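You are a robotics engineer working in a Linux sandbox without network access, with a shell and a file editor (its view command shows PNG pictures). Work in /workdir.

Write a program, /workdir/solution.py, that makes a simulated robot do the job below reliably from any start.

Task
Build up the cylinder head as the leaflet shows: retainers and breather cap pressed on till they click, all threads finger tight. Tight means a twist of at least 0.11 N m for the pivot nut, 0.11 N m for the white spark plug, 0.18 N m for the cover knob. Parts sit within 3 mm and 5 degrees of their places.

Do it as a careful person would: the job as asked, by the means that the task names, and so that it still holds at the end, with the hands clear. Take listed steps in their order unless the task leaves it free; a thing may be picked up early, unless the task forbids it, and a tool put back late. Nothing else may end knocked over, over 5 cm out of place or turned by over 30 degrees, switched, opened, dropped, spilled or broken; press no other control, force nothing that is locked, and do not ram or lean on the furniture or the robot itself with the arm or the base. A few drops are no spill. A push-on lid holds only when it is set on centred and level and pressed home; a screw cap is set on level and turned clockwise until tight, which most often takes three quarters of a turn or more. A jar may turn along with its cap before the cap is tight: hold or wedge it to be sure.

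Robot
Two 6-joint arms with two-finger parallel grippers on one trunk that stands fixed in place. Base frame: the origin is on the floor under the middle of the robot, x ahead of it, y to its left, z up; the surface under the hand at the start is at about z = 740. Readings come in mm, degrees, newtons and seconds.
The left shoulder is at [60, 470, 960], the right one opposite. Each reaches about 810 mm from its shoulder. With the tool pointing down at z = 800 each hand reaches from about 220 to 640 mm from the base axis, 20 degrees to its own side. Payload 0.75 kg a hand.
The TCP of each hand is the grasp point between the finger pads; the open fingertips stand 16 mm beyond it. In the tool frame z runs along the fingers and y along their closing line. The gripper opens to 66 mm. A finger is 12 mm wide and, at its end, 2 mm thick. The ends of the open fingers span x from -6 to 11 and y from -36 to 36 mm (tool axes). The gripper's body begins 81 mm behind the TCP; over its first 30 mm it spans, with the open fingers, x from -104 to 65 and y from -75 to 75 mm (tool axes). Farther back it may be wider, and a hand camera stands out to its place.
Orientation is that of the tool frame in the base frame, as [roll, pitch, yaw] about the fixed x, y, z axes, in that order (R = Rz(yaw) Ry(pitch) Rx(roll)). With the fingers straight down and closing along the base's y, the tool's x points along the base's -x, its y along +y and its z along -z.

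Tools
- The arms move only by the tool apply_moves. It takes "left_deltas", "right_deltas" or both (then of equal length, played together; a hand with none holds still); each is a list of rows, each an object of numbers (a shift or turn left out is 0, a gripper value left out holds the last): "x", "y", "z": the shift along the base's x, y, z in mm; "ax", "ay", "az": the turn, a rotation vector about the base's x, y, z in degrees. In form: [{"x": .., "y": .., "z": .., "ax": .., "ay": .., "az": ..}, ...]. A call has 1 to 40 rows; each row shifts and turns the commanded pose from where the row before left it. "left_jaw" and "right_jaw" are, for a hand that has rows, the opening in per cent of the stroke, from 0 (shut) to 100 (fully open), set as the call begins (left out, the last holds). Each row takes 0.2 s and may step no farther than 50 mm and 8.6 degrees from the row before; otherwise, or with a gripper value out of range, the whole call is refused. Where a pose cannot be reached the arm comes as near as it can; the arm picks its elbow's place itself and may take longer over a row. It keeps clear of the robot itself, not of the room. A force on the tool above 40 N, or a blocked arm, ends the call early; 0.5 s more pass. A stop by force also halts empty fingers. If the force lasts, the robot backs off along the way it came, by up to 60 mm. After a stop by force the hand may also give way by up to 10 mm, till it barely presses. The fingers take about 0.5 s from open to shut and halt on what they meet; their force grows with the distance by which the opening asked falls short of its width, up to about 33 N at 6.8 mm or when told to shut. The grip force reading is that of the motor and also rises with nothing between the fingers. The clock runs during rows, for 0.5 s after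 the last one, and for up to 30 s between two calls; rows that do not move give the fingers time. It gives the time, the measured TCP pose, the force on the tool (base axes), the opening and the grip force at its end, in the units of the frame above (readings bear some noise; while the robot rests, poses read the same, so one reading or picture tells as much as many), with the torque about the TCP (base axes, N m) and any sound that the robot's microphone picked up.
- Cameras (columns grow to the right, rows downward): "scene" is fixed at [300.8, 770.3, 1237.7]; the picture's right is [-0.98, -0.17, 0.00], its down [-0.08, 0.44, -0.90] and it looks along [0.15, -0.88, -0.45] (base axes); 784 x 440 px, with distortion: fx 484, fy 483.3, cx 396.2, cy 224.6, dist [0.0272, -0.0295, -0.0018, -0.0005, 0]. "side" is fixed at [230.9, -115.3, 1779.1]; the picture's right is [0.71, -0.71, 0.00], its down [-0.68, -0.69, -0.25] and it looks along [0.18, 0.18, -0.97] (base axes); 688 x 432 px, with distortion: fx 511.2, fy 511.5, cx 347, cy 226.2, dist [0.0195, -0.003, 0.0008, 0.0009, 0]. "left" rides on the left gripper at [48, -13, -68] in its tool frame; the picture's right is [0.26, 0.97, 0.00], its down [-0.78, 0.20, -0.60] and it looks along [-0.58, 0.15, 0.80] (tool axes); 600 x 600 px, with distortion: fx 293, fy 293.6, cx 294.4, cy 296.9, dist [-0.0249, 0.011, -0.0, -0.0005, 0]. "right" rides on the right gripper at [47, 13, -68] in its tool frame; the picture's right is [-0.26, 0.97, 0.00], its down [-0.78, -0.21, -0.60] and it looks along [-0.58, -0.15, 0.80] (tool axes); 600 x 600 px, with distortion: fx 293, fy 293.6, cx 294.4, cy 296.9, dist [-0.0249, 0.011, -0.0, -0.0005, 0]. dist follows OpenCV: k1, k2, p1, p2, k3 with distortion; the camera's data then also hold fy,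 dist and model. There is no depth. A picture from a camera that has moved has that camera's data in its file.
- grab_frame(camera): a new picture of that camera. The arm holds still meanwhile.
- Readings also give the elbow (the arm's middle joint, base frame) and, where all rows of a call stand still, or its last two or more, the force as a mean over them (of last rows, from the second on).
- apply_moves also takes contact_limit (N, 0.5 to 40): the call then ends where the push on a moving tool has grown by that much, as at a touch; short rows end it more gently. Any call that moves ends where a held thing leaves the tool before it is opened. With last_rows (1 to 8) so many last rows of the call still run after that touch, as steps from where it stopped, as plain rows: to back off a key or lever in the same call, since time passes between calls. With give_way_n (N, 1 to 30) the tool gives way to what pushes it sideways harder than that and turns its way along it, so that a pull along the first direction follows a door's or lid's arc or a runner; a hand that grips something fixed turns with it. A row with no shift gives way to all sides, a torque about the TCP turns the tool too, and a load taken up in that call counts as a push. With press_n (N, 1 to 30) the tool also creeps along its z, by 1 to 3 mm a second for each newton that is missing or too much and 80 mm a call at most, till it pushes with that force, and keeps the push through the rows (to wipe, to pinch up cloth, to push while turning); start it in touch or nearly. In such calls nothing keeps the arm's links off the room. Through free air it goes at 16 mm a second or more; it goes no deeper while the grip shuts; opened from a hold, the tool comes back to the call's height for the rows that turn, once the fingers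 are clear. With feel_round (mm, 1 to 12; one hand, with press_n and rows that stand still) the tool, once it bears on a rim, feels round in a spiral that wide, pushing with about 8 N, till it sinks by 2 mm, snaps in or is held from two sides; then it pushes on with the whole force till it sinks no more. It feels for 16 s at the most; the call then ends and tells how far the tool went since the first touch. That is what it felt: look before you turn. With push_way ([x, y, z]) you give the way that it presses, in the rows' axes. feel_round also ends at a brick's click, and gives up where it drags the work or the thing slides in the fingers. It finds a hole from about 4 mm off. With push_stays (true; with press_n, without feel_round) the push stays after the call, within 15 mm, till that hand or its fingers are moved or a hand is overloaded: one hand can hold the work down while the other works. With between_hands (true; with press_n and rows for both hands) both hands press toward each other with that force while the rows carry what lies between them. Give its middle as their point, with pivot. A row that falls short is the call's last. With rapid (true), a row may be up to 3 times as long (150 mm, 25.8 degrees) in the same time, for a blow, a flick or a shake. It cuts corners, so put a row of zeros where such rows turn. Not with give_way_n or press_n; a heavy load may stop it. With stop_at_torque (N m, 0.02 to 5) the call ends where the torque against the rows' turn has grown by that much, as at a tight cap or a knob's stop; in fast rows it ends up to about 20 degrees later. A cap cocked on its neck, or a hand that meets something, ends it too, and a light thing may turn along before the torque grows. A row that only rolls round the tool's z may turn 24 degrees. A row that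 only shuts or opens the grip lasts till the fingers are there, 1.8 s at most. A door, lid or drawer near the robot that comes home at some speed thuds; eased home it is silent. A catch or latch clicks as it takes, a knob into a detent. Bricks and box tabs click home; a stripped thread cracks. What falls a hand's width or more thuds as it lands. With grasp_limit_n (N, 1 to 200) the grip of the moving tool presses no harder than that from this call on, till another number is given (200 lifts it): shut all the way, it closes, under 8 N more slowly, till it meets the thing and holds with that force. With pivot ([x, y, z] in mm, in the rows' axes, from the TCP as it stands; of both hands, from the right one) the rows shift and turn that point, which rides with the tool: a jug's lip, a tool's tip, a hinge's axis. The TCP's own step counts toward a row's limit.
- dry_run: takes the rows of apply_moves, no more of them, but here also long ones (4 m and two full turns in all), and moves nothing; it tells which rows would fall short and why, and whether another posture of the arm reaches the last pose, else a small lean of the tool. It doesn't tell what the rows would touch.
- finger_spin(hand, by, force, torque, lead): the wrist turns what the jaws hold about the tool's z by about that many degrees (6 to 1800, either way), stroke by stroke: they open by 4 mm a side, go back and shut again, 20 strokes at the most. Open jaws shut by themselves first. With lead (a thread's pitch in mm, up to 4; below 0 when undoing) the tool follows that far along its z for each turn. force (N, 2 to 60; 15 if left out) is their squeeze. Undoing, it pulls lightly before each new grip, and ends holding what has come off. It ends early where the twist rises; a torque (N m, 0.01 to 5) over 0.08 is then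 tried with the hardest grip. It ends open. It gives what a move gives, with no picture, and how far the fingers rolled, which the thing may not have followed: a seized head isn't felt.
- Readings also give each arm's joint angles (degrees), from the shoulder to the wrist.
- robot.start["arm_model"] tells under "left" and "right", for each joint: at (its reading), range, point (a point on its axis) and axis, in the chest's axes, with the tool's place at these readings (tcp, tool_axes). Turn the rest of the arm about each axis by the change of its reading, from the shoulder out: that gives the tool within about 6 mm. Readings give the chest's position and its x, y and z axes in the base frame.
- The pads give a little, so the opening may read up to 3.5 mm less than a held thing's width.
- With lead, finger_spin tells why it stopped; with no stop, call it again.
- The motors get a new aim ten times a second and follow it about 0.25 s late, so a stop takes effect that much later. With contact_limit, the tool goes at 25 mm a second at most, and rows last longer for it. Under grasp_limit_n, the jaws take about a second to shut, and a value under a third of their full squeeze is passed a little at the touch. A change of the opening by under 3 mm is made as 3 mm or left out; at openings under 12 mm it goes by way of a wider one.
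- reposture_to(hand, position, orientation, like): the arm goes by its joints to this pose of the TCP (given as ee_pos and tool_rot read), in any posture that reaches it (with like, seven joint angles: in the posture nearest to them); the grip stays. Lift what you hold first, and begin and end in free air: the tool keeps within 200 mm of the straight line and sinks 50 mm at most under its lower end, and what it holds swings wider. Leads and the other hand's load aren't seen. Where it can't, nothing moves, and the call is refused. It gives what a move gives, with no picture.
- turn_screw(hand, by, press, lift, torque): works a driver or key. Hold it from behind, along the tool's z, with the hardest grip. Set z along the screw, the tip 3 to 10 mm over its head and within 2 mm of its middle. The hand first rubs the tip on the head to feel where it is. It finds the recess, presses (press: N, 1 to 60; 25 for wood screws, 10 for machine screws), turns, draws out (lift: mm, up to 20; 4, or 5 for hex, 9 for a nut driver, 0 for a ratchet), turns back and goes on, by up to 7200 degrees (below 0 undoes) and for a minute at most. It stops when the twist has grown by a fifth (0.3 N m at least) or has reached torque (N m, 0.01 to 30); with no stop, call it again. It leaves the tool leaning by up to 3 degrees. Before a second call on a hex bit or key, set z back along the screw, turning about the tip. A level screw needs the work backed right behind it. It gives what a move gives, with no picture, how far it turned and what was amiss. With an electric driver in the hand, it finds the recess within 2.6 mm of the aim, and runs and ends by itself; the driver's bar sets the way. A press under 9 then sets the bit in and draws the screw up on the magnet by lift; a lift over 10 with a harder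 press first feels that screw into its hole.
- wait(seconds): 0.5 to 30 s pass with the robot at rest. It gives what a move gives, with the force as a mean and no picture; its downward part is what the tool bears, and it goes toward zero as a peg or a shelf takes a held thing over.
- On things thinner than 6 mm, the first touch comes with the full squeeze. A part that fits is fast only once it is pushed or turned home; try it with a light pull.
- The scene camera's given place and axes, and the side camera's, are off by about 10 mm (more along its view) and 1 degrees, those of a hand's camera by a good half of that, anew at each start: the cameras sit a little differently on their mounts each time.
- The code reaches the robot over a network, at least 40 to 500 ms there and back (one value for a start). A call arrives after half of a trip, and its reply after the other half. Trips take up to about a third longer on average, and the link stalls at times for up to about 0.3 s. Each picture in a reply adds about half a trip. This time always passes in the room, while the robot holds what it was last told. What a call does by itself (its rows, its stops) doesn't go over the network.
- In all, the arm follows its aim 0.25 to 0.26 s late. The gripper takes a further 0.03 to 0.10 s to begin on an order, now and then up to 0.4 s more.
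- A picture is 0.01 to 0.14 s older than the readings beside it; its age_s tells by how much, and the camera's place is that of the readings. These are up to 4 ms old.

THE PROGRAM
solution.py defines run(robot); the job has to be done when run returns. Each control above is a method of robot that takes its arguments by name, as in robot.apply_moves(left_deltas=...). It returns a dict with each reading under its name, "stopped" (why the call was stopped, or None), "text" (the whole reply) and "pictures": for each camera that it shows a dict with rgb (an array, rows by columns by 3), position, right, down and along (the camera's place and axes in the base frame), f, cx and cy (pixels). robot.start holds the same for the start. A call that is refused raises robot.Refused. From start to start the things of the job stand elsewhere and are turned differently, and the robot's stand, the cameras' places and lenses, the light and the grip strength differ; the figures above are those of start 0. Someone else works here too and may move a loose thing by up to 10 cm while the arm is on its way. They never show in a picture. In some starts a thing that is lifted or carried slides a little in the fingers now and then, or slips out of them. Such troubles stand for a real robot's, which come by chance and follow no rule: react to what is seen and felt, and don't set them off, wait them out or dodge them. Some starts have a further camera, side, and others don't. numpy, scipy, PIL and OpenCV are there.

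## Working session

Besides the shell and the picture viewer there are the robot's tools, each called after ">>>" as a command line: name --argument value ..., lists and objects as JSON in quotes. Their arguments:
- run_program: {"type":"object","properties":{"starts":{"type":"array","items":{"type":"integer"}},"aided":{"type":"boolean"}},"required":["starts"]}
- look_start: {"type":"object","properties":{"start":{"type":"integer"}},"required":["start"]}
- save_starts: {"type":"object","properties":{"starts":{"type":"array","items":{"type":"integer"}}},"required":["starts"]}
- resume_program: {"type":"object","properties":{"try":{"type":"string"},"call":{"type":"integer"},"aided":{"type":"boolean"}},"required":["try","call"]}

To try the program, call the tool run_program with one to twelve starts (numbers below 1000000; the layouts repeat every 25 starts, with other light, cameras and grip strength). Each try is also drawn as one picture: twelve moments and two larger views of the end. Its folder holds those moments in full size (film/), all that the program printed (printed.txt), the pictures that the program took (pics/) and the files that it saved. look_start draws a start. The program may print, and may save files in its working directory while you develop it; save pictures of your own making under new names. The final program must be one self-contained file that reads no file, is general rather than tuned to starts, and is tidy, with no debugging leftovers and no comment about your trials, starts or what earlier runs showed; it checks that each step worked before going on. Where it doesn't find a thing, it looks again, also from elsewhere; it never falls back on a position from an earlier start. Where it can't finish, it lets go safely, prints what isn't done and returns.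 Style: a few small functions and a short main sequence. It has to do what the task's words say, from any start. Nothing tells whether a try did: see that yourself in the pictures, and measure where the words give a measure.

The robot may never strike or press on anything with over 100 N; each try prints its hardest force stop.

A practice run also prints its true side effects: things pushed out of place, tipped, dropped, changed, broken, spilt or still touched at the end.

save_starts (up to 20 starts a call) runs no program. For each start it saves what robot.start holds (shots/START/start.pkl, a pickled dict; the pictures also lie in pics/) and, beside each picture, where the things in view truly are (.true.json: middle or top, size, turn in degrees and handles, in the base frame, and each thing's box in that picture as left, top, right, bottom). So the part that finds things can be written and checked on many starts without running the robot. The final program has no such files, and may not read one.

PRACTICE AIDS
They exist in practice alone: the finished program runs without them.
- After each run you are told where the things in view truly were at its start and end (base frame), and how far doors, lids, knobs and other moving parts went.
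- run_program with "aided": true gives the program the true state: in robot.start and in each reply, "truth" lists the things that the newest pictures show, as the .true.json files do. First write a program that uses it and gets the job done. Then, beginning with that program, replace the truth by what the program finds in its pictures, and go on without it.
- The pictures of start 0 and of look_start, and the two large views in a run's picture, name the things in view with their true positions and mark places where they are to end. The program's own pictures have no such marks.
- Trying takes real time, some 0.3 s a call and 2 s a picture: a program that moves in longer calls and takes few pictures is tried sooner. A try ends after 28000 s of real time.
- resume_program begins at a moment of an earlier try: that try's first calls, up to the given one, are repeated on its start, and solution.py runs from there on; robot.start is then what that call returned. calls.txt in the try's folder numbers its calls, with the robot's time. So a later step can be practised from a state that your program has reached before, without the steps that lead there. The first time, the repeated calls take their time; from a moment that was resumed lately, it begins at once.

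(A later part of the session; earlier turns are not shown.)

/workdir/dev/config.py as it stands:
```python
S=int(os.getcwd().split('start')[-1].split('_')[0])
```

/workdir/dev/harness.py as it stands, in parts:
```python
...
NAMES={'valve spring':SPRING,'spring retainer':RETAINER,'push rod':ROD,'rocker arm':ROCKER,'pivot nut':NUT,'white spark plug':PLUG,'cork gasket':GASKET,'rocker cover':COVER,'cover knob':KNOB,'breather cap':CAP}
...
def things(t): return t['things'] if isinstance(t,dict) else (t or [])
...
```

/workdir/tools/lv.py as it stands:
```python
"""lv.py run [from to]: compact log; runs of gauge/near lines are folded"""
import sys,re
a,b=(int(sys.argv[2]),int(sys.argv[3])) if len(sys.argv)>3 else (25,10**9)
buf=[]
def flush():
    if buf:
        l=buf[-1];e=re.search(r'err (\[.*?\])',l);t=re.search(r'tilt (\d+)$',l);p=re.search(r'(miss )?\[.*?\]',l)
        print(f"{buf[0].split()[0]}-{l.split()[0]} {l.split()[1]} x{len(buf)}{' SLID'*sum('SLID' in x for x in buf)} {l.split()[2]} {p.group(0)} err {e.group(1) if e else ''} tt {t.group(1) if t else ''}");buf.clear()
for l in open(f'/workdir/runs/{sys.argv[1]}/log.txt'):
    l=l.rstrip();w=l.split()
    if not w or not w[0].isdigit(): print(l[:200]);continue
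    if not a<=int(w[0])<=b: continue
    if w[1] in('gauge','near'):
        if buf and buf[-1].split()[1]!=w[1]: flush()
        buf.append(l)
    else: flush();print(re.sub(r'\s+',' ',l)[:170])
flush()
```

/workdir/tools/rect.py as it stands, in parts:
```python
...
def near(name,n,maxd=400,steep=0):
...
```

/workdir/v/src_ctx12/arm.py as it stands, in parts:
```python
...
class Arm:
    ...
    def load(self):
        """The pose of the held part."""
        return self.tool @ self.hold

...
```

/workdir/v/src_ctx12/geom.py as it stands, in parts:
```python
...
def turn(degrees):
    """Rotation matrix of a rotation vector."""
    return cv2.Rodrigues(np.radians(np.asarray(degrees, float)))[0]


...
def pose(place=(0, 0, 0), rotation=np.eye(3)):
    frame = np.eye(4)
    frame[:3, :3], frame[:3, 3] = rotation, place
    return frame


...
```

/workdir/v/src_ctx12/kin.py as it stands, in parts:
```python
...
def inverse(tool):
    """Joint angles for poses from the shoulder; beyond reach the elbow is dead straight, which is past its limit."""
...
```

View /workdir/v/a.png

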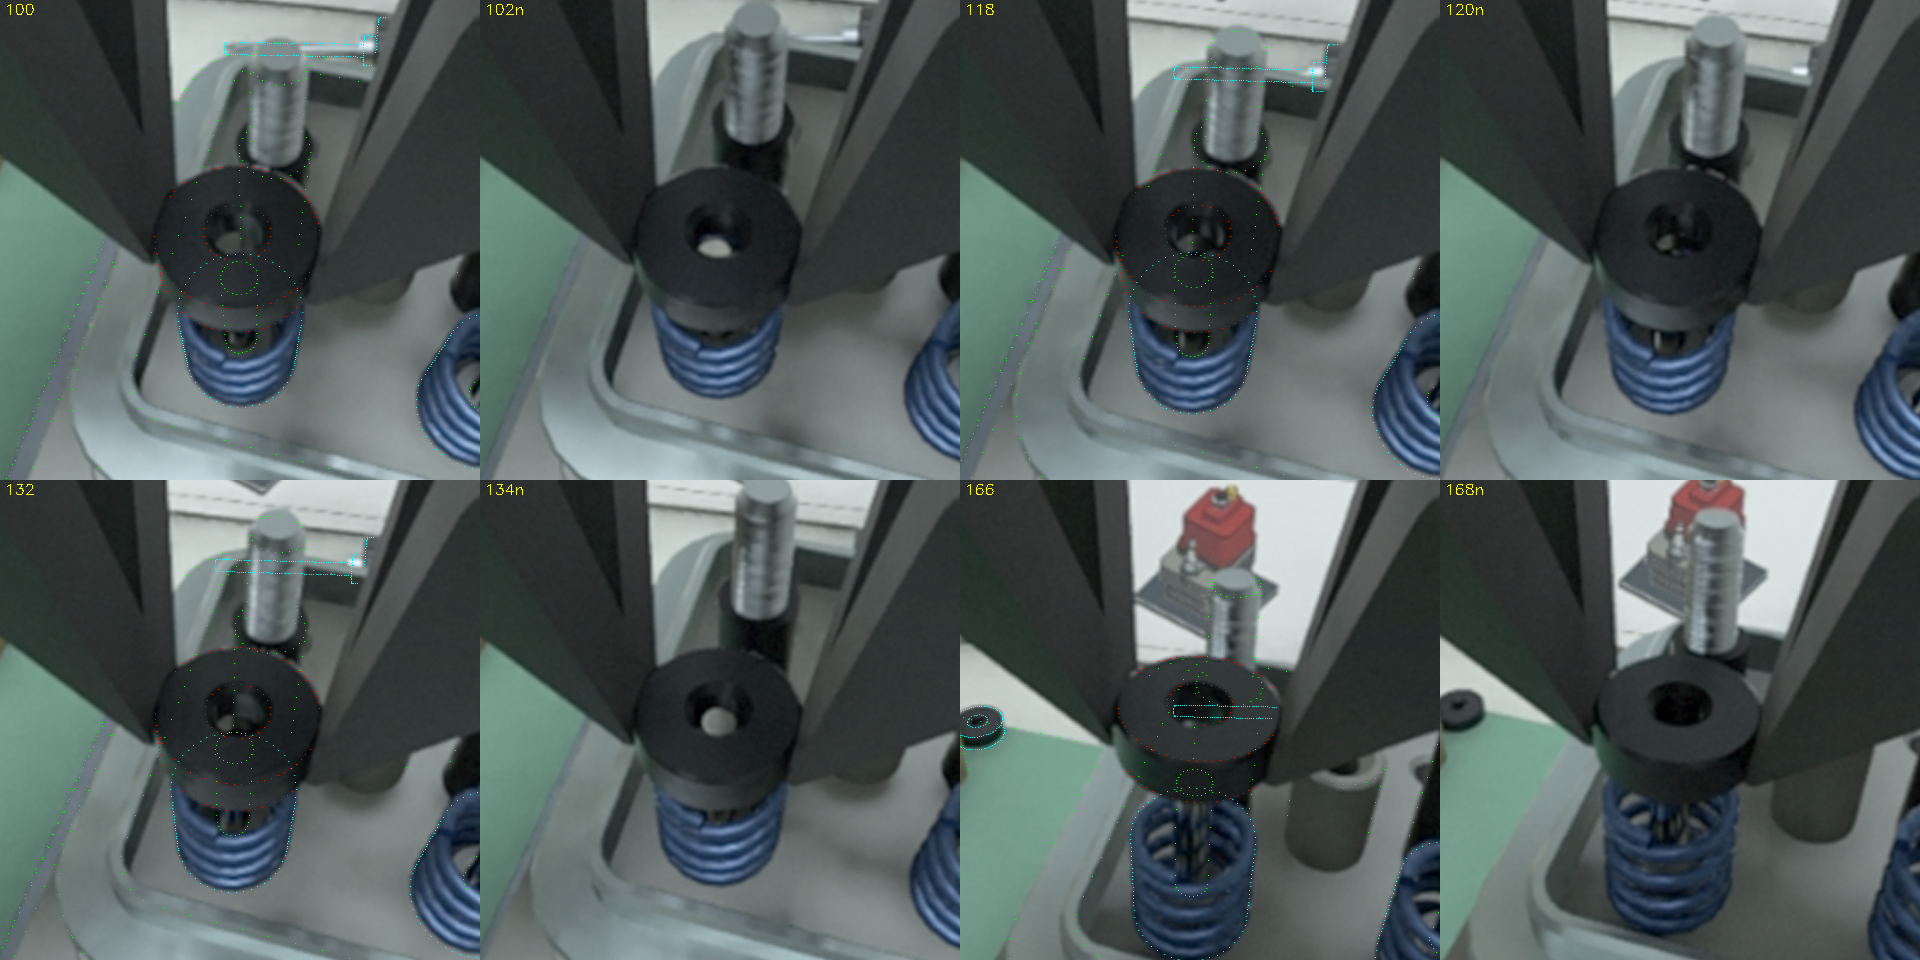

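```bash
cd /workdir; cat > tools/slack.py <<'EOF'
"""slack.py run...: regress commanded - read joints on direction"""
import sys; sys.path[:0]=['/workdir/tools','/workdir/dev']
from harness import *
np.set_printoptions(precision=2)
def series(run):
    L=pickle.load(open(f'/workdir/runs/{run}/log.pkl','rb'));cmd={};prev={};out=[];n=0
    for e in L:
        if e['name']=='note': continue
        n+=1;a,r=e['args'],e['reply']
        if e['name']=='reposture_to': h=a['hand']
        elif e['name']=='apply_moves': h='left' if 'left_deltas' in a else 'right'
        else: continue
        sh=np.array([60,470 if h=='left' else -470,960.]);ro,p,y=r[h+'_tool_rot'];q=inverse(pose(r[h+'_ee_pos']-sh,turn(y*Z)@turn(p*Y)@turn(ro*X)))
        if e['name']=='reposture_to':
            cmd[h]=pose(a['position']-sh,Rotation.from_euler('xyz',a['orientation'],degrees=True).as_matrix());prev[h]=q;continue
        if cmd.get(h) is None: continue
        cs=[inverse(cmd[h])]
        for row in a[h+'_deltas']:
            v=np.array([row.get(c,0) for c in('x','y','z','ax','ay','az')]);cmd[h]=pose(cmd[h][:3,3]+v[:3],turn(v[3:])@cmd[h][:3,:3]);cs.append(inverse(cmd[h]))
        if r['stopped']: cmd[h]=None;continue
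        cs=np.array(cs);d=np.diff(cs,axis=0);last=np.zeros(6)
        for k in range(len(d)): last=np.where(np.abs(d[k])>.15,np.sign(d[k]),last)
        out.append(dict(n=n,h=h,q=q,c=cs[-1],dq=q-prev[h],last=last,dc=cs[-1]-cs[0],gap=r[h+'_finger_gap'],rows=len(d),F=r[h+'_force']));prev[h]=q
    return out
if __name__=='__main__':
  for run in sys.argv[1:]:
    S=series(run)
    for h in('left','right'):
        s=[e for e in S if e['h']==h];res=[]
        if len(s)<40: continue
        for j in (0,1,2,4):
            t=[e for e in s if .1<abs(e['dq'][j])<4 and np.sign(e['dq'][j])==e['last'][j]]
            A=np.array([[1,np.sign(e['dq'][j])] for e in t]);b=np.array([(e['c']-e['q']-sag(e['q']))[j] for e in t]);w=np.ones(len(b))
            for _ in range(10): x=np.linalg.lstsq(A*w[:,None],b*w,rcond=None)[0];r=b-A@x;w=1/np.sqrt(1+(r/.15)**2)
            res.append(f"j{j} bias {x[0]:5.2f} slack {x[1]:.2f} sd {1.48*np.median(np.abs(r)):.2f}")
        print(run[-2:],h[0],len(s),' | '.join(res))
EOF
python3 tools/slack.py 026_start{75,76,77,80,84,86,88,98}
```

```text
75 l 116 j0 bias  0.03 slack 0.33 sd 0.12 | j1 bias  0.04 slack 0.70 sd 0.28 | j2 bias -0.49 slack 0.02 sd 0.80 | j4 bias -0.04 slack -0.13 sd 0.49
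76 r 108 j0 bias -0.04 slack 0.32 sd 0.06 | j1 bias -0.07 slack 0.79 sd 0.29 | j2 bias  0.09 slack 0.40 sd 0.28 | j4 bias -0.08 slack -0.02 sd 0.20
77 r 557 j0 bias  0.03 slack 0.33 sd 0.10 | j1 bias -0.09 slack 0.79 sd 0.24 | j2 bias  0.02 slack 0.35 sd 0.23 | j4 bias  0.01 slack 0.10 sd 0.28
80 r 614 j0 bias  0.05 slack 0.27 sd 0.13 | j1 bias -0.03 slack 0.83 sd 0.30 | j2 bias -0.01 slack 0.22 sd 0.44 | j4 bias -0.04 slack -0.02 sd 0.32
84 l 293 j0 bias -0.00 slack 0.28 sd 0.13 | j1 bias -0.02 slack 0.76 sd 0.33 | j2 bias -0.01 slack 0.19 sd 0.35 | j4 bias -0.03 slack 0.00 sd 0.28
84 r 59 j0 bias -0.01 slack 0.01 sd 0.16 | j1 bias -0.35 slack 0.73 sd 0.39 | j2 bias  0.67 slack 0.11 sd 0.54 | j4 bias -0.24 slack 0.04 sd 0.20
86 r 383 j0 bias  0.00 slack 0.27 sd 0.21 | j1 bias -0.05 slack 0.70 sd 0.22 | j2 bias  0.20 slack 0.42 sd 0.26 | j4 bias -0.19 slack -0.05 sd 0.25
88 l 340 j0 bias  0.04 slack 0.28 sd 0.06 | j1 bias -0.03 slack 0.83 sd 0.31 | j2 bias  0.02 slack 0.33 sd 0.51 | j4 bias  0.01 slack 0.02 sd 0.33
88 r 72 j0 bias  0.00 slack 0.24 sd 0.15 | j1 bias  0.12 slack 0.78 sd 0.14 | j2 bias -0.20 slack 0.50 sd 0.31 | j4 bias  0.03 slack 0.22 sd 0.23
98 l 688 j0 bias -0.06 slack 0.30 sd 0.11 | j1 bias -0.01 slack 0.79 sd 0.31 | j2 bias  0.05 slack 0.30 sd 0.40 | j4 bias -0.03 slack 0.01 sd 0.31
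98 r 69 j0 bias -0.13 slack 0.32 sd 0.05 | j1 bias -0.15 slack 0.93 sd 0.20 | j2 bias  0.26 slack 0.25 sd 0.16 | j4 bias  0.15 slack 0.12 sd 0.12
```

```bash
cd /workdir; python3 tools/over.py 026_start88 600 0.8 4 587 596 626 628
```

```text
(no output)
```

View /workdir/v/a.png

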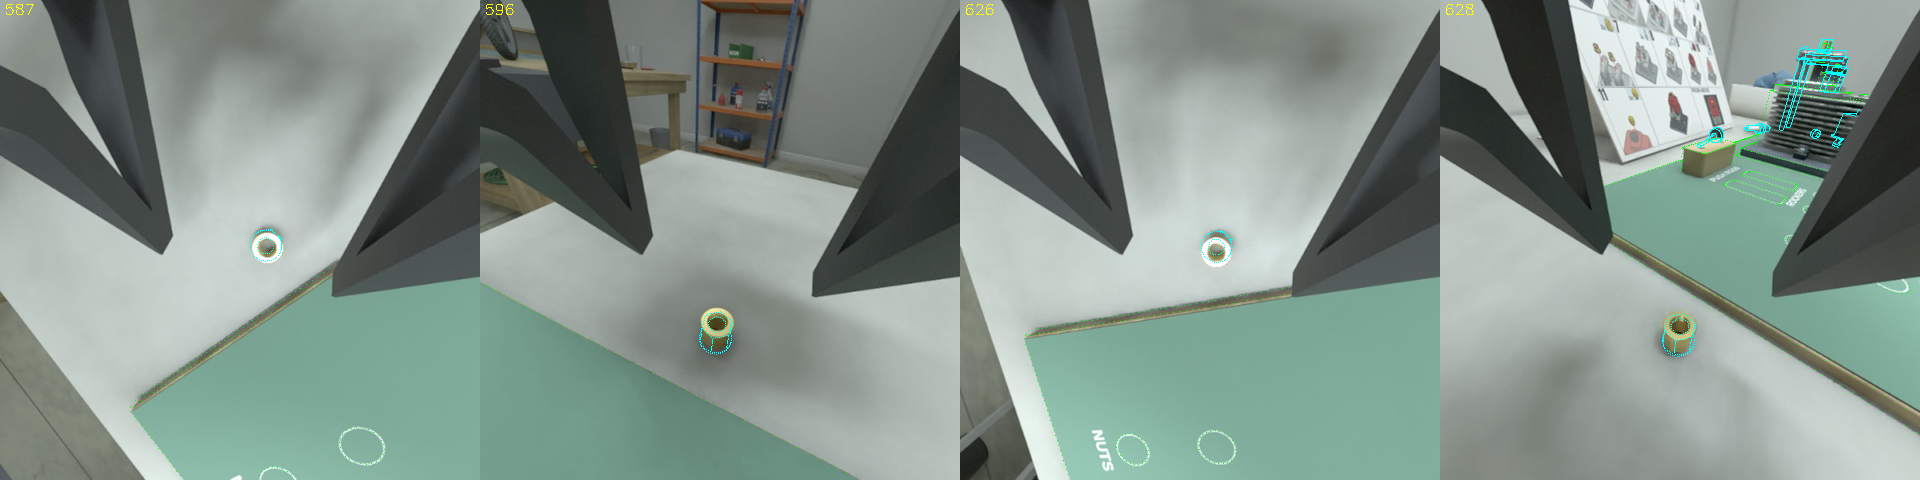

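```bash
cd /workdir; python3 tools/lv.py 026_start98 430 880 | cut -c1-150 | grep -v "weak look" | awk '/caught/{c++; if(c>3 && c<17) next} /gauge/{if(c>3 && c<17) next} {print}' | head -90
```

```text
430 inspect 0.67 True [ 18. 20.5 129.5] tilt 0.7 yaw -0 |true [ 20. 21. 135.] err [-0.1 -0.5 1.2] yaw 0 tilt 0
430 == arm#7 placed=False t=546 real=1143 cpu=114
430 plan arm left cost 45 lean 0 w 10.0 gap 22.0 final False tilt 2
432 confirm [147.5 210. -1.9] tilt 88.0 yaw 91 0.33 |true [152. 213. -1.] err [ 2.1 -0.9 -0.4] yaw 2 tilt 90
432 plan arm left cost 44 lean -126 w 10.0 gap 22.0 final False tilt 2
434 confirm [147.1 214. -0.7] tilt 93.3 yaw -90 0.26 |true [152. 213. -1.] err [ 1.7 -0.9 -0.3] yaw 2 tilt 90
434 plan arm left cost 45 lean 9 w 10.0 gap 22.0 final False tilt 4
436 confirm [157.6 215.8 -1.3] tilt 90.6 yaw -89 0.46 |true [152. 213. -1.] err [-1. 0.7 -0.2] yaw 2 tilt 90
436 plan arm left cost 42 lean -117 w 10.0 gap 22.0 final False tilt 6
438 confirm [158.8 215.6 -0.8] tilt 94.1 yaw -90 0.46 |true [152. 213. -1.] err [ 0.2 0.6 -0.2] yaw 2 tilt 90
440-440 near x1 0.65 miss [-1.2 -0.1 -2.6] err [ 0.3  0.8 -0.2] tt 90
442-448 near x4 0.56 miss [ 0.1 -0.6  2.3] err [-0.9  1.4 -0.2] tt 90
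452-458 gauge x4 SLID 0.82 [ 44.6 320.7   8.5] err [1.2 0.4 3.7] tt 132
460 aside [ 44.6 320.7 8.5] tilt 48.7 yaw -63 0.46 |true [ 40. 316. 9.] err [1.2 0.4 3.7] yaw -60 tilt 132
460 == arm#7 placed=False t=599 real=1227 cpu=132
460 plan arm left cost 30 lean 9 w 16.4 gap 28.944043391931928 final True tilt 48
463 confirm [ 59.5 322.1 0. ] tilt 0.0 yaw 110 0.47 |true [ 54. 323. 6.] err [4.8 1. 0.7] yaw -64 tilt 176
463 plan arm left cost 11 lean 9 w 16.4 gap 29.0 final True tilt 9
465 confirm [ 58.4 321.3 13.3] tilt 180.0 yaw 116 0.49 |true [ 54. 323. 6.] err [3.5 0.1 0.7] yaw -64 tilt 176
465 plan arm left cost 237 lean -180 w 11.4 gap 23.606720000000003 final False tilt 0
467 confirm [ 58.3 321.1 13.3] tilt 180.0 yaw 116 0.53 |true [ 54. 323. 6.] err [ 3.4 -0.1 0.7] yaw -64 tilt 176
469-471 near x2 0.73 miss [-0.1  0.6 -0.6] err [ 3.8 -1.4  0.7] tt 176
474-480 gauge x4 0.80 [ 44.7 315.7  15.6] err [ 4.7 -0.9  1.8] tt 136
483 aside [ 43.9 316.1 15.6] tilt 136.2 yaw 121 0.53 |true [ 35. 316. 9.] err [ 4. -0.5 1.8] yaw -60 tilt 136
483 == arm#7 placed=False t=642 real=1290 cpu=140
483 plan arm left cost 66 lean 180 w 10.0 gap 25.855811332385073 final False tilt 26
485 confirm [ 33.1 309.5 0. ] tilt 0.0 yaw 121 0.52 |true [ 28. 311. 6.] err [4. 0.2 0.7] yaw -56 tilt 176
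485 plan arm left cost 11 lean -9 w 16.4 gap 29.0 final True tilt 9
487 confirm [ 32.2 309.8 0. ] tilt 0.0 yaw 123 0.57 |true [ 28. 311. 6.] err [3.1 0.5 0.7] yaw -56 tilt 176
489-491 near x2 0.70 miss [ 0.3 -1.5 -0.6] err [3.9 0.4 0.7] tt 176
494-506 gauge x7 0.73 [ 19.4 -21.4 147.4] err [-0.6 -0.4  2.1] tt 179
506 caught [ 22.3 -21.4 153.6] roll 132.6 F [-0.3, 2.3, 4.5] T [0.06, 0.16, -0.07] gap 17.1 [ 19.4 -21.4 147.4]
508-512 gauge x3 0.74 [ 18.5 -21.1 147.9] err [-0.3 -0.2  3.5] tt 179
512 caught [ 21.2 -21.3 153. ] roll 133.3 F [-9.0, 10.4, 1.4] T [0.0, -0.04, -0.13] gap 17.1 [ 18.5 -21.1 147.9]
514-530 gauge x9 SLID 0.76 [ 19.  -19.4 133.7] err [-0.2  0.4  4.6] tt 172
530 caught [ 20. -20. 136.6] roll 132.3 F [-8.9, 10.4, 3.7] T [-0.04, -0.13, -0.06] gap 17.1 [ 19. -19.4 133.7]
532-546 gauge x8 0.79 [ 17.1 -21.2 150.5] err [0.7 1.2 5.2] tt 175
566 !! SETBACK arm a pose is out of reach F [-11.6, 11.4, -1.9] T [-0.01, -0.16, -0.08] gap 17.1
568 == arm#7 placed=False t=736 real=1497 cpu=156
570 !! SETBACK arm the rocker arm can't be put there as it is held F [6.3, -7.7, 1.4] T [0.14, 0.02, -0.1] gap 17.1
572 == arm#7 placed=False t=740 real=1505 cpu=156
583 aside [ 28.7 287. 5.5] tilt 9.7 yaw 136 0.57 |true [ 25. 287. 9.] err [3.1 0.6 3.4] yaw -44 tilt 171
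583 == arm#7 placed=False t=757 real=1533 cpu=158
583 plan arm left cost 18 lean -9 w 16.4 gap 29.0 final True tilt 19
585 confirm [ 28.9 286.6 13.3] tilt 180.0 yaw 136 0.56 |true [ 25. 287. 6.] err [2.5 1. 0.7] yaw -44 tilt 176
585 plan arm left cost 240 lean 171 w 11.4 gap 23.65192 final False tilt 9
587 confirm [ 29. 286.7 0. ] tilt 0.0 yaw 135 0.56 |true [ 25. 287. 6.] err [2.6 1.1 0.7] yaw -44 tilt 176
587 plan arm left cost 17 lean -9 w 16.4 gap 29.0 final True tilt 9
589 confirm [ 29.3 286.5 0. ] tilt 0.0 yaw 135 0.60 |true [ 25. 287. 6.] err [2.9 0.9 0.7] yaw -44 tilt 176
591-599 near x5 0.74 miss [-1.1 -1.2 -1.8] err [3.8 1.  0.7] tt 176
667 !! SETBACK arm a pose is out of reach F [-9.6, 10.1, -0.6] T [-0.07, -0.05, -0.13] gap 17.1
668 == arm#7 placed=False t=845 real=1744 cpu=173
670 !! SETBACK arm the rocker arm can't be put there as it is held F [13.2, -15.7, 0.5] T [0.07, 0.13, -0.05] gap 17.1
672 == arm#7 placed=False t=850 real=1756 cpu=174
683 aside [-36.3 157.7 5.6] tilt 9.4 yaw 49 0.60 |true [-37. 157. 8.] err [1.4 1.3 4.5] yaw -130 tilt 172
683 == arm#7 placed=False t=866 real=1789 cpu=176
683 plan arm left cost 16 lean 18 w 16.4 gap 29.0 final True tilt 27
685 confirm [-37.1 156.1 0. ] tilt 0.0 yaw 50 0.46 |true [-36. 157. 6.] err [0.2 0.7 0.7] yaw -130 tilt 176
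687-689 near x2 0.68 miss [ 0.8  1.2 -0.4] err [0.2 1.3 0.7] tt 176
796 caught [ 19.6 -18.5 153.3] roll -43.7 F [-3.3, 2.4, 8.2] T [0.2, 0.26, -0.09] gap 17.1 [ 19.3 -18.9 150.6]
798-812 gauge x8 0.74 [ 15.8 -20.5 148.2] err [0.9 0.2 2.9] tt 175
812 caught [ 15.2 -20.3 152.7] roll -44.9 F [-11.2, 12.6, 3.9] T [-0.03, -0.07, 0.05] gap 17.1 [ 15.8 -20.5 148.2]
814-814 gauge x1 0.77 [ 15.9 -20.6 156.7] err [1.1 0.1 3.4] tt 175
814 !! SETBACK arm the rocker arm does not go in F [-10.4, 11.3, -2.4] T [-0.09, -0.04, -0.09] gap 17.1
816 == arm#7 placed=False t=992 real=2103 cpu=193
818 !! SETBACK arm the rocker arm can't be put there as it is held F [-4.2, 5.4, -0.6] T [0.02, -0.07, -0.09] gap 17.1
820 == arm#7 placed=False t=997 real=2109 cpu=193
824-828 gauge x3 0.76 [-152.5   48.1    2.7] err [-0.3 -0.7  2.5] tt 174
830 aside [-152.5 48.1 2.7] tilt 4.5 yaw -45 0.46 |true [-151.2 47.6 7. ] err [-0.3 -0.7 2.5] yaw 135 tilt 174
830 == arm#7 placed=False t=1012 real=2133 cpu=195
830 plan arm left cost 13 lean 9 w 16.4 gap 29.0 final True tilt 13
832 confirm [-153.3 48.7 13.3] tilt 180.0 yaw -44 0.56 |true [-151.2 47.6 6. ] err [-0.7 -0.4 0.7] yaw 135 tilt 176
832 plan arm left cost 238 lean -180 w 11.4 gap 23.606720000000003 final False tilt 0
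834 confirm [-153.3 48.6 13.3] tilt 180.0 yaw -45 0.53 |true [-151.2 47.6 6. ] err [-0.7 -0.5 0.7] yaw 135 tilt 176
836-840 near x3 0.66 miss [ 0.2 -0.8  0.9] err [-2.4  1.5  0.6] tt 176
843-843 gauge x1 0.81 [-153.1   48.8   54. ] err [-1.4  0.8  0.3] tt 176
845-845 gauge x1 0.82 [ 47.5 312.1  59.5] err [-3.   0.   1.8] tt 136
847-847 gauge x1 0.75 [ 48.2 310.7  21.7] err [-3.3  0.6  1.9] tt 137
849-849 gauge x1 0.78 [ 47.1 312.2  15.3] err [-2.3  1.   1.6] tt 136
852 aside [ 47.3 312.5 15.3] tilt 136.1 yaw -29 0.53 |true [ 53.5 314.1 9. ] err [-2.1 1.4 1.6] yaw 150 tilt 136
852 == arm#7 placed=False t=1042 real=2191 cpu=204
852 plan arm left cost 65 lean -162 w 10.0 gap 28.104748690969245 final False tilt 25
854 confirm [ 54.6 322.4 0. ] tilt 0.0 yaw -35 0.42 |true [ 57.6 320. 6. ] err [-1.3 1.2 0.7] yaw 147 tilt 176
854 plan arm left cost 9 lean 9 w 16.4 gap 29.0 final True tilt 9
856 confirm [ 55.3 322.9 0. ] tilt 0.0 yaw -33 0.53 |true [ 57.6 320. 6. ] err [-0.6 1.7 0.7] yaw 147 tilt 176
858-862 near x3 0.65 miss [-0.   0.9 -1. ] err [-0.7  2.3  0.7] tt 176
865-875 gauge x6 0.79 [ 19.4 -20.  131.8] err [1.4 0.2 2.6] tt 172
879 inspect 0.73 True [ 18.1 -20.2 131.8] tilt 0.6 yaw 1 |true [ 19.6 -20.3 136. ] err [0.5 0.1 2.5] yaw -180 tilt 172
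879 == nut#8 placed=False t=1082 real=2271 cpu=214
879 plan nut left cost 7 lean 0 w 13.5 gap 25.6 final True tilt 0
```

```bash
cd /workdir; ls shots | tr '\n' ' '; cat > tools/jumps.py <<'EOF'
"""jumps.py run...: true moves of things that no hand was near"""
import sys; sys.path[:0]=['/workdir/tools','/workdir/dev']
from harness import *
for run in sys.argv[1:]:
    L=pickle.load(open(f'/workdir/runs/{run}/log.pkl','rb'));n=0;last={};near={}
    for e in L:
        if e['name']=='note': continue
        n+=1;r=e['reply']
        for k,(c,_,_) in last.items():
            for h in('left','right'):
                if h+'_ee_pos' in r and norm(c-r[h+'_ee_pos'])<62: near[k]=True
        if e['name']!='grab_frame': continue
        for t in things(r.get('truth')):
            k=t.get('id',t.get('label',t['name']));c=np.array(t['centre'],float)
            if k in last and norm(c-last[k][0])>8 and not near.get(k): print(run[-2:],k,'call',last[k][2],'->',n,last[k][0],'->',c,'tilt',last[k][1],'->',t['tilt'])
            last[k]=(c,t['tilt'],n);near[k]=False
EOF
python3 - <<'EOF'
import pickle
L=pickle.load(open('/workdir/runs/026_start98/log.pkl','rb'))
for e in L:
    if e['name']=='grab_frame':
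        t=e['reply']['truth'];t=t['things'] if isinstance(t,dict) else t
        for x in t[:3]: print(x)
        break
EOF
```

```text
0 1 10 11 12 13 14 15 16 17 18 19 2 20 21 22 23 24 3 4 5 6 7 8 9 {'name': 'valve spring', 'centre': [307.0, 124.0, 761.0], 'size': [20.0, 19.0, 22.0], 'yaw': 26.0, 'tilt': 0, 'foot_top_z': [750.0, 772.0]}
{'name': 'push rod', 'centre': [535.0, 200.0, 797.0], 'size': [7.0, 7.0, 94.0], 'yaw': -90.0, 'tilt': 0, 'foot_top_z': [750.0, 844.0]}
{'name': 'rocker arm', 'centre': [459.0, 200.0, 757.0], 'size': [18.0, 60.0, 13.0], 'yaw': -90.0, 'tilt': 0, 'foot_top_z': [750.0, 764.0]}
```

```bash
cd /workdir; cat > tools/jumps.py <<'EOF'
"""jumps.py run...: true moves of things that no hand was near"""
import sys; sys.path[:0]=['/workdir/tools','/workdir/dev']
from harness import *
for run in sys.argv[1:]:
    L=pickle.load(open(f'/workdir/runs/{run}/log.pkl','rb'));n=0;seen=[];hands=[]
    for e in L:
        if e['name']=='note': continue
        n+=1;r=e['reply']
        hands+=[(n,np.array(r[h+'_ee_pos'])) for h in('left','right') if h+'_ee_pos' in r]
        if e['name']!='grab_frame': continue
        for t in things(r.get('truth')):
            c=np.array(t['centre'],float)
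            if t['name'] not in NAMES: continue
            old=[s for s in seen if s[0]==t['name']]
            if old and n>24 and min(norm(s[1]-c) for s in old)>8 and c[2]<790 and min(norm(p-c) for m,p in hands if m>n-6)>62:
                if all(norm(p-c)>62 for m,p in hands if m>n-40): print(run[-2:],t['name'],'call',n,c,'tilt',t['tilt'],'earlier',{(tuple(s[1].round(-1).astype(int).tolist()),s[2]) for s in old if s[1][2]<790})
            seen.append((t['name'],c,t['tilt'],n))
EOF
python3 tools/jumps.py 026_start{75,76,77,80,84,86,88,98} | cut -c1-220; python3 - <<'EOF'
import json,glob
for L in range(25):
    T={}
    for f in glob.glob(f'/workdir/shots/{L}/pics/*.true.json'):
        d=json.load(open(f));d=d['things'] if isinstance(d,dict) else d
        for t in d: T[(t['name'],tuple(t['centre']))]=t
    print(L,' '.join(f"{t['name'].split()[-1][:4]}:{t['tilt']}" for k,t in sorted(T.items()) if t['name'] in('rocker arm','pivot nut','valve spring','spring retainer','push rod','cork gasket','rocker cover') and t['tilt']>3))
EOF
```

```text
75 valve spring call 41 [350.  67. 761.] tilt 0 earlier {((380, 50, 760), 0), ((350, -70, 760), 0)}
75 rocker arm call 41 [498. 223. 757.] tilt 0 earlier {((530, 200, 760), 0), ((490, 110, 760), 0)}
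75 valve spring call 41 [325. -55. 761.] tilt 0 earlier {((380, 50, 760), 0), ((350, 70, 760), 0), ((350, -70, 760), 0)}
75 rocker arm call 41 [459. 132. 757.] tilt 0 earlier {((500, 220, 760), 0), ((530, 200, 760), 0), ((490, 110, 760), 0)}
75 cork gasket call 41 [ 412. -147.  760.] tilt 0 earlier {((430, -160, 760), 0)}
75 rocker cover call 41 [ 402. -305.  783.] tilt 0 earlier {((410, -320, 780), 0)}
75 spring retainer call 41 [493. 188. 754.] tilt 0 earlier {((620, 160, 750), 0), ((520, 170, 750), 0)}
75 pivot nut call 41 [395. 343. 757.] tilt 0 earlier {((340, 240, 760), 0), ((430, 320, 760), 0)}
75 spring retainer call 41 [590. 187. 754.] tilt 0 earlier {((490, 190, 750), 0), ((620, 160, 750), 0), ((520, 170, 750), 0)}
75 pivot nut call 41 [301. 256. 757.] tilt 0 earlier {((400, 340, 760), 0), ((340, 240, 760), 0), ((430, 320, 760), 0)}
75 white spark plug call 41 [ 615. -103.  761.] tilt 90 earlier {((640, -130, 760), 90)}
75 cover knob call 41 [ 528. -198.  759.] tilt 80 earlier {((540, -220, 760), 81)}
75 breather cap call 41 [ 610. -208.  759.] tilt 92 earlier {((620, -230, 760), 90)}
76 valve spring call 38 [315. -97. 761.] tilt 0 earlier {((380, 10, 760), 0), ((340, -80, 760), 0)}
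76 rocker arm call 38 [454.  12. 757.] tilt 0 earlier {((570, -30, 760), 0), ((480, 30, 760), 0)}
76 valve spring call 38 [357. -11. 761.] tilt 0 earlier {((380, 10, 760), 0), ((340, -80, 760), 0), ((320, -100, 760), 0)}
76 rocker arm call 38 [547. -50. 757.] tilt 0 earlier {((570, -30, 760), 0), ((480, 30, 760), 0), ((450, 10, 760), 0)}
76 cork gasket call 38 [ 349. -334.  760.] tilt 0 earlier {((380, -320, 760), 0)}
76 rocker cover call 38 [ 470. -484.  783.] tilt 0 earlier {((500, -460, 780), 0)}
76 spring retainer call 38 [ 319. -197.  754.] tilt 0 earlier {((350, -180, 750), 0), ((470, -40, 750), 0)}
76 pivot nut call 38 [393. 155. 757.] tilt 0 earlier {((420, 180, 760), 0), ((360, 220, 750), 43)}
76 spring retainer call 38 [445. -59. 754.] tilt 0 earlier {((350, -180, 750), 0), ((320, -200, 750), 0), ((470, -40, 750), 0)}
76 white spark plug call 38 [ 483. -285.  761.] tilt 90 earlier {((510, -260, 760), 90)}
76 cover knob call 38 [ 549. -248.  755.] tilt 71 earlier {((580, -230, 760), 71)}
76 breather cap call 38 [ 424. -282.  760.] tilt 90 earlier {((450, -260, 760), 90)}
77 cork gasket call 680 [ 378. -378.  760.] tilt 0 earlier {((380, -360, 760), 0), ((380, -370, 760), 0)}
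84 push rod call 295 [304. 143. 754.] tilt 90 earlier {((310, 160, 790), 41)}
84 push rod call 389 [307. 165. 754.] tilt 90 earlier {((310, 160, 790), 41), ((300, 140, 750), 90)}
88 valve spring call 27 [444. 189. 761.] tilt 0 earlier {((300, 190, 760), 0), ((480, 210, 760), 0)}
88 valve spring call 29 [435. 183. 761.] tilt 0 earlier {((440, 190, 760), 0), ((300, 190, 760), 0), ((480, 210, 760), 0)}
98 rocker arm call 353 [448. 209. 757.] tilt 0 earlier {((600, 270, 750), 90), ((460, 200, 760), 0)}
98 cork gasket call 353 [ 371. -107.  760.] tilt 0 earlier {((380, -120, 760), 0)}
98 rocker cover call 353 [ 333. -226.  783.] tilt 0 earlier {((340, -230, 780), 0)}
98 pivot nut call 353 [340. 304. 757.] tilt 0 earlier {((350, 300, 760), 0), ((360, 380, 760), 0)}
98 pivot nut call 353 [350. 386. 757.] tilt 0 earlier {((350, 300, 760), 0), ((340, 300, 760), 0), ((360, 380, 760), 0)}
98 cover knob call 353 [468. -76. 759.] tilt 80 earlier {((480, -80, 760), 81)}
98 breather cap call 353 [565.  87. 760.] tilt 90 earlier {((570, 80, 760), 90)}
98 push rod call 361 [535. 374. 754.] tilt 90 earlier set()
98 cork gasket call 764 [ 365. -100.  760.] tilt 0 earlier {((370, -110, 760), 0), ((380, -120, 760), 0)}
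98 rocker cover call 764 [ 327. -219.  783.] tilt 0 earlier {((330, -230, 780), 0), ((340, -230, 780), 0)}
98 pivot nut call 764 [333. 311. 757.] tilt 0 earlier {((350, 300, 760), 0), ((340, 300, 760), 0), ((360, 380, 760), 0), ((350, 390, 760), 0)}
98 pivot nut call 764 [343. 393. 757.] tilt 0 earlier {((340, 300, 760), 0), ((360, 380, 760), 0), ((350, 390, 760), 0), ((330, 310, 760), 0), ((350, 300, 760), 0)}
98 cover knob call 764 [462. -69. 759.] tilt 80 earlier {((480, -80, 760), 81), ((470, -80, 760), 80)}
98 breather cap call 764 [559.  94. 760.] tilt 90 earlier {((570, 80, 760), 90), ((560, 90, 760), 90)}
0 
1 nut:43
2 
3 arm:23
4 
5 
6 reta:50
7 cove:9
8 arm:21
9 
10 
11 
12 
13 nut:180
14 
15 arm:19
16 arm:20
17 arm:21 spri:90
18 arm:90 reta:60
19 arm:43
20 
21 
22 
23 arm:90
24 nut:90 spri:90
```

```bash
cd /workdir; python3 tools/over.py 026_start98 320 1.5 4 432n 434 436n 438 463n 463 587n 399n
```

```text
(no output)
```

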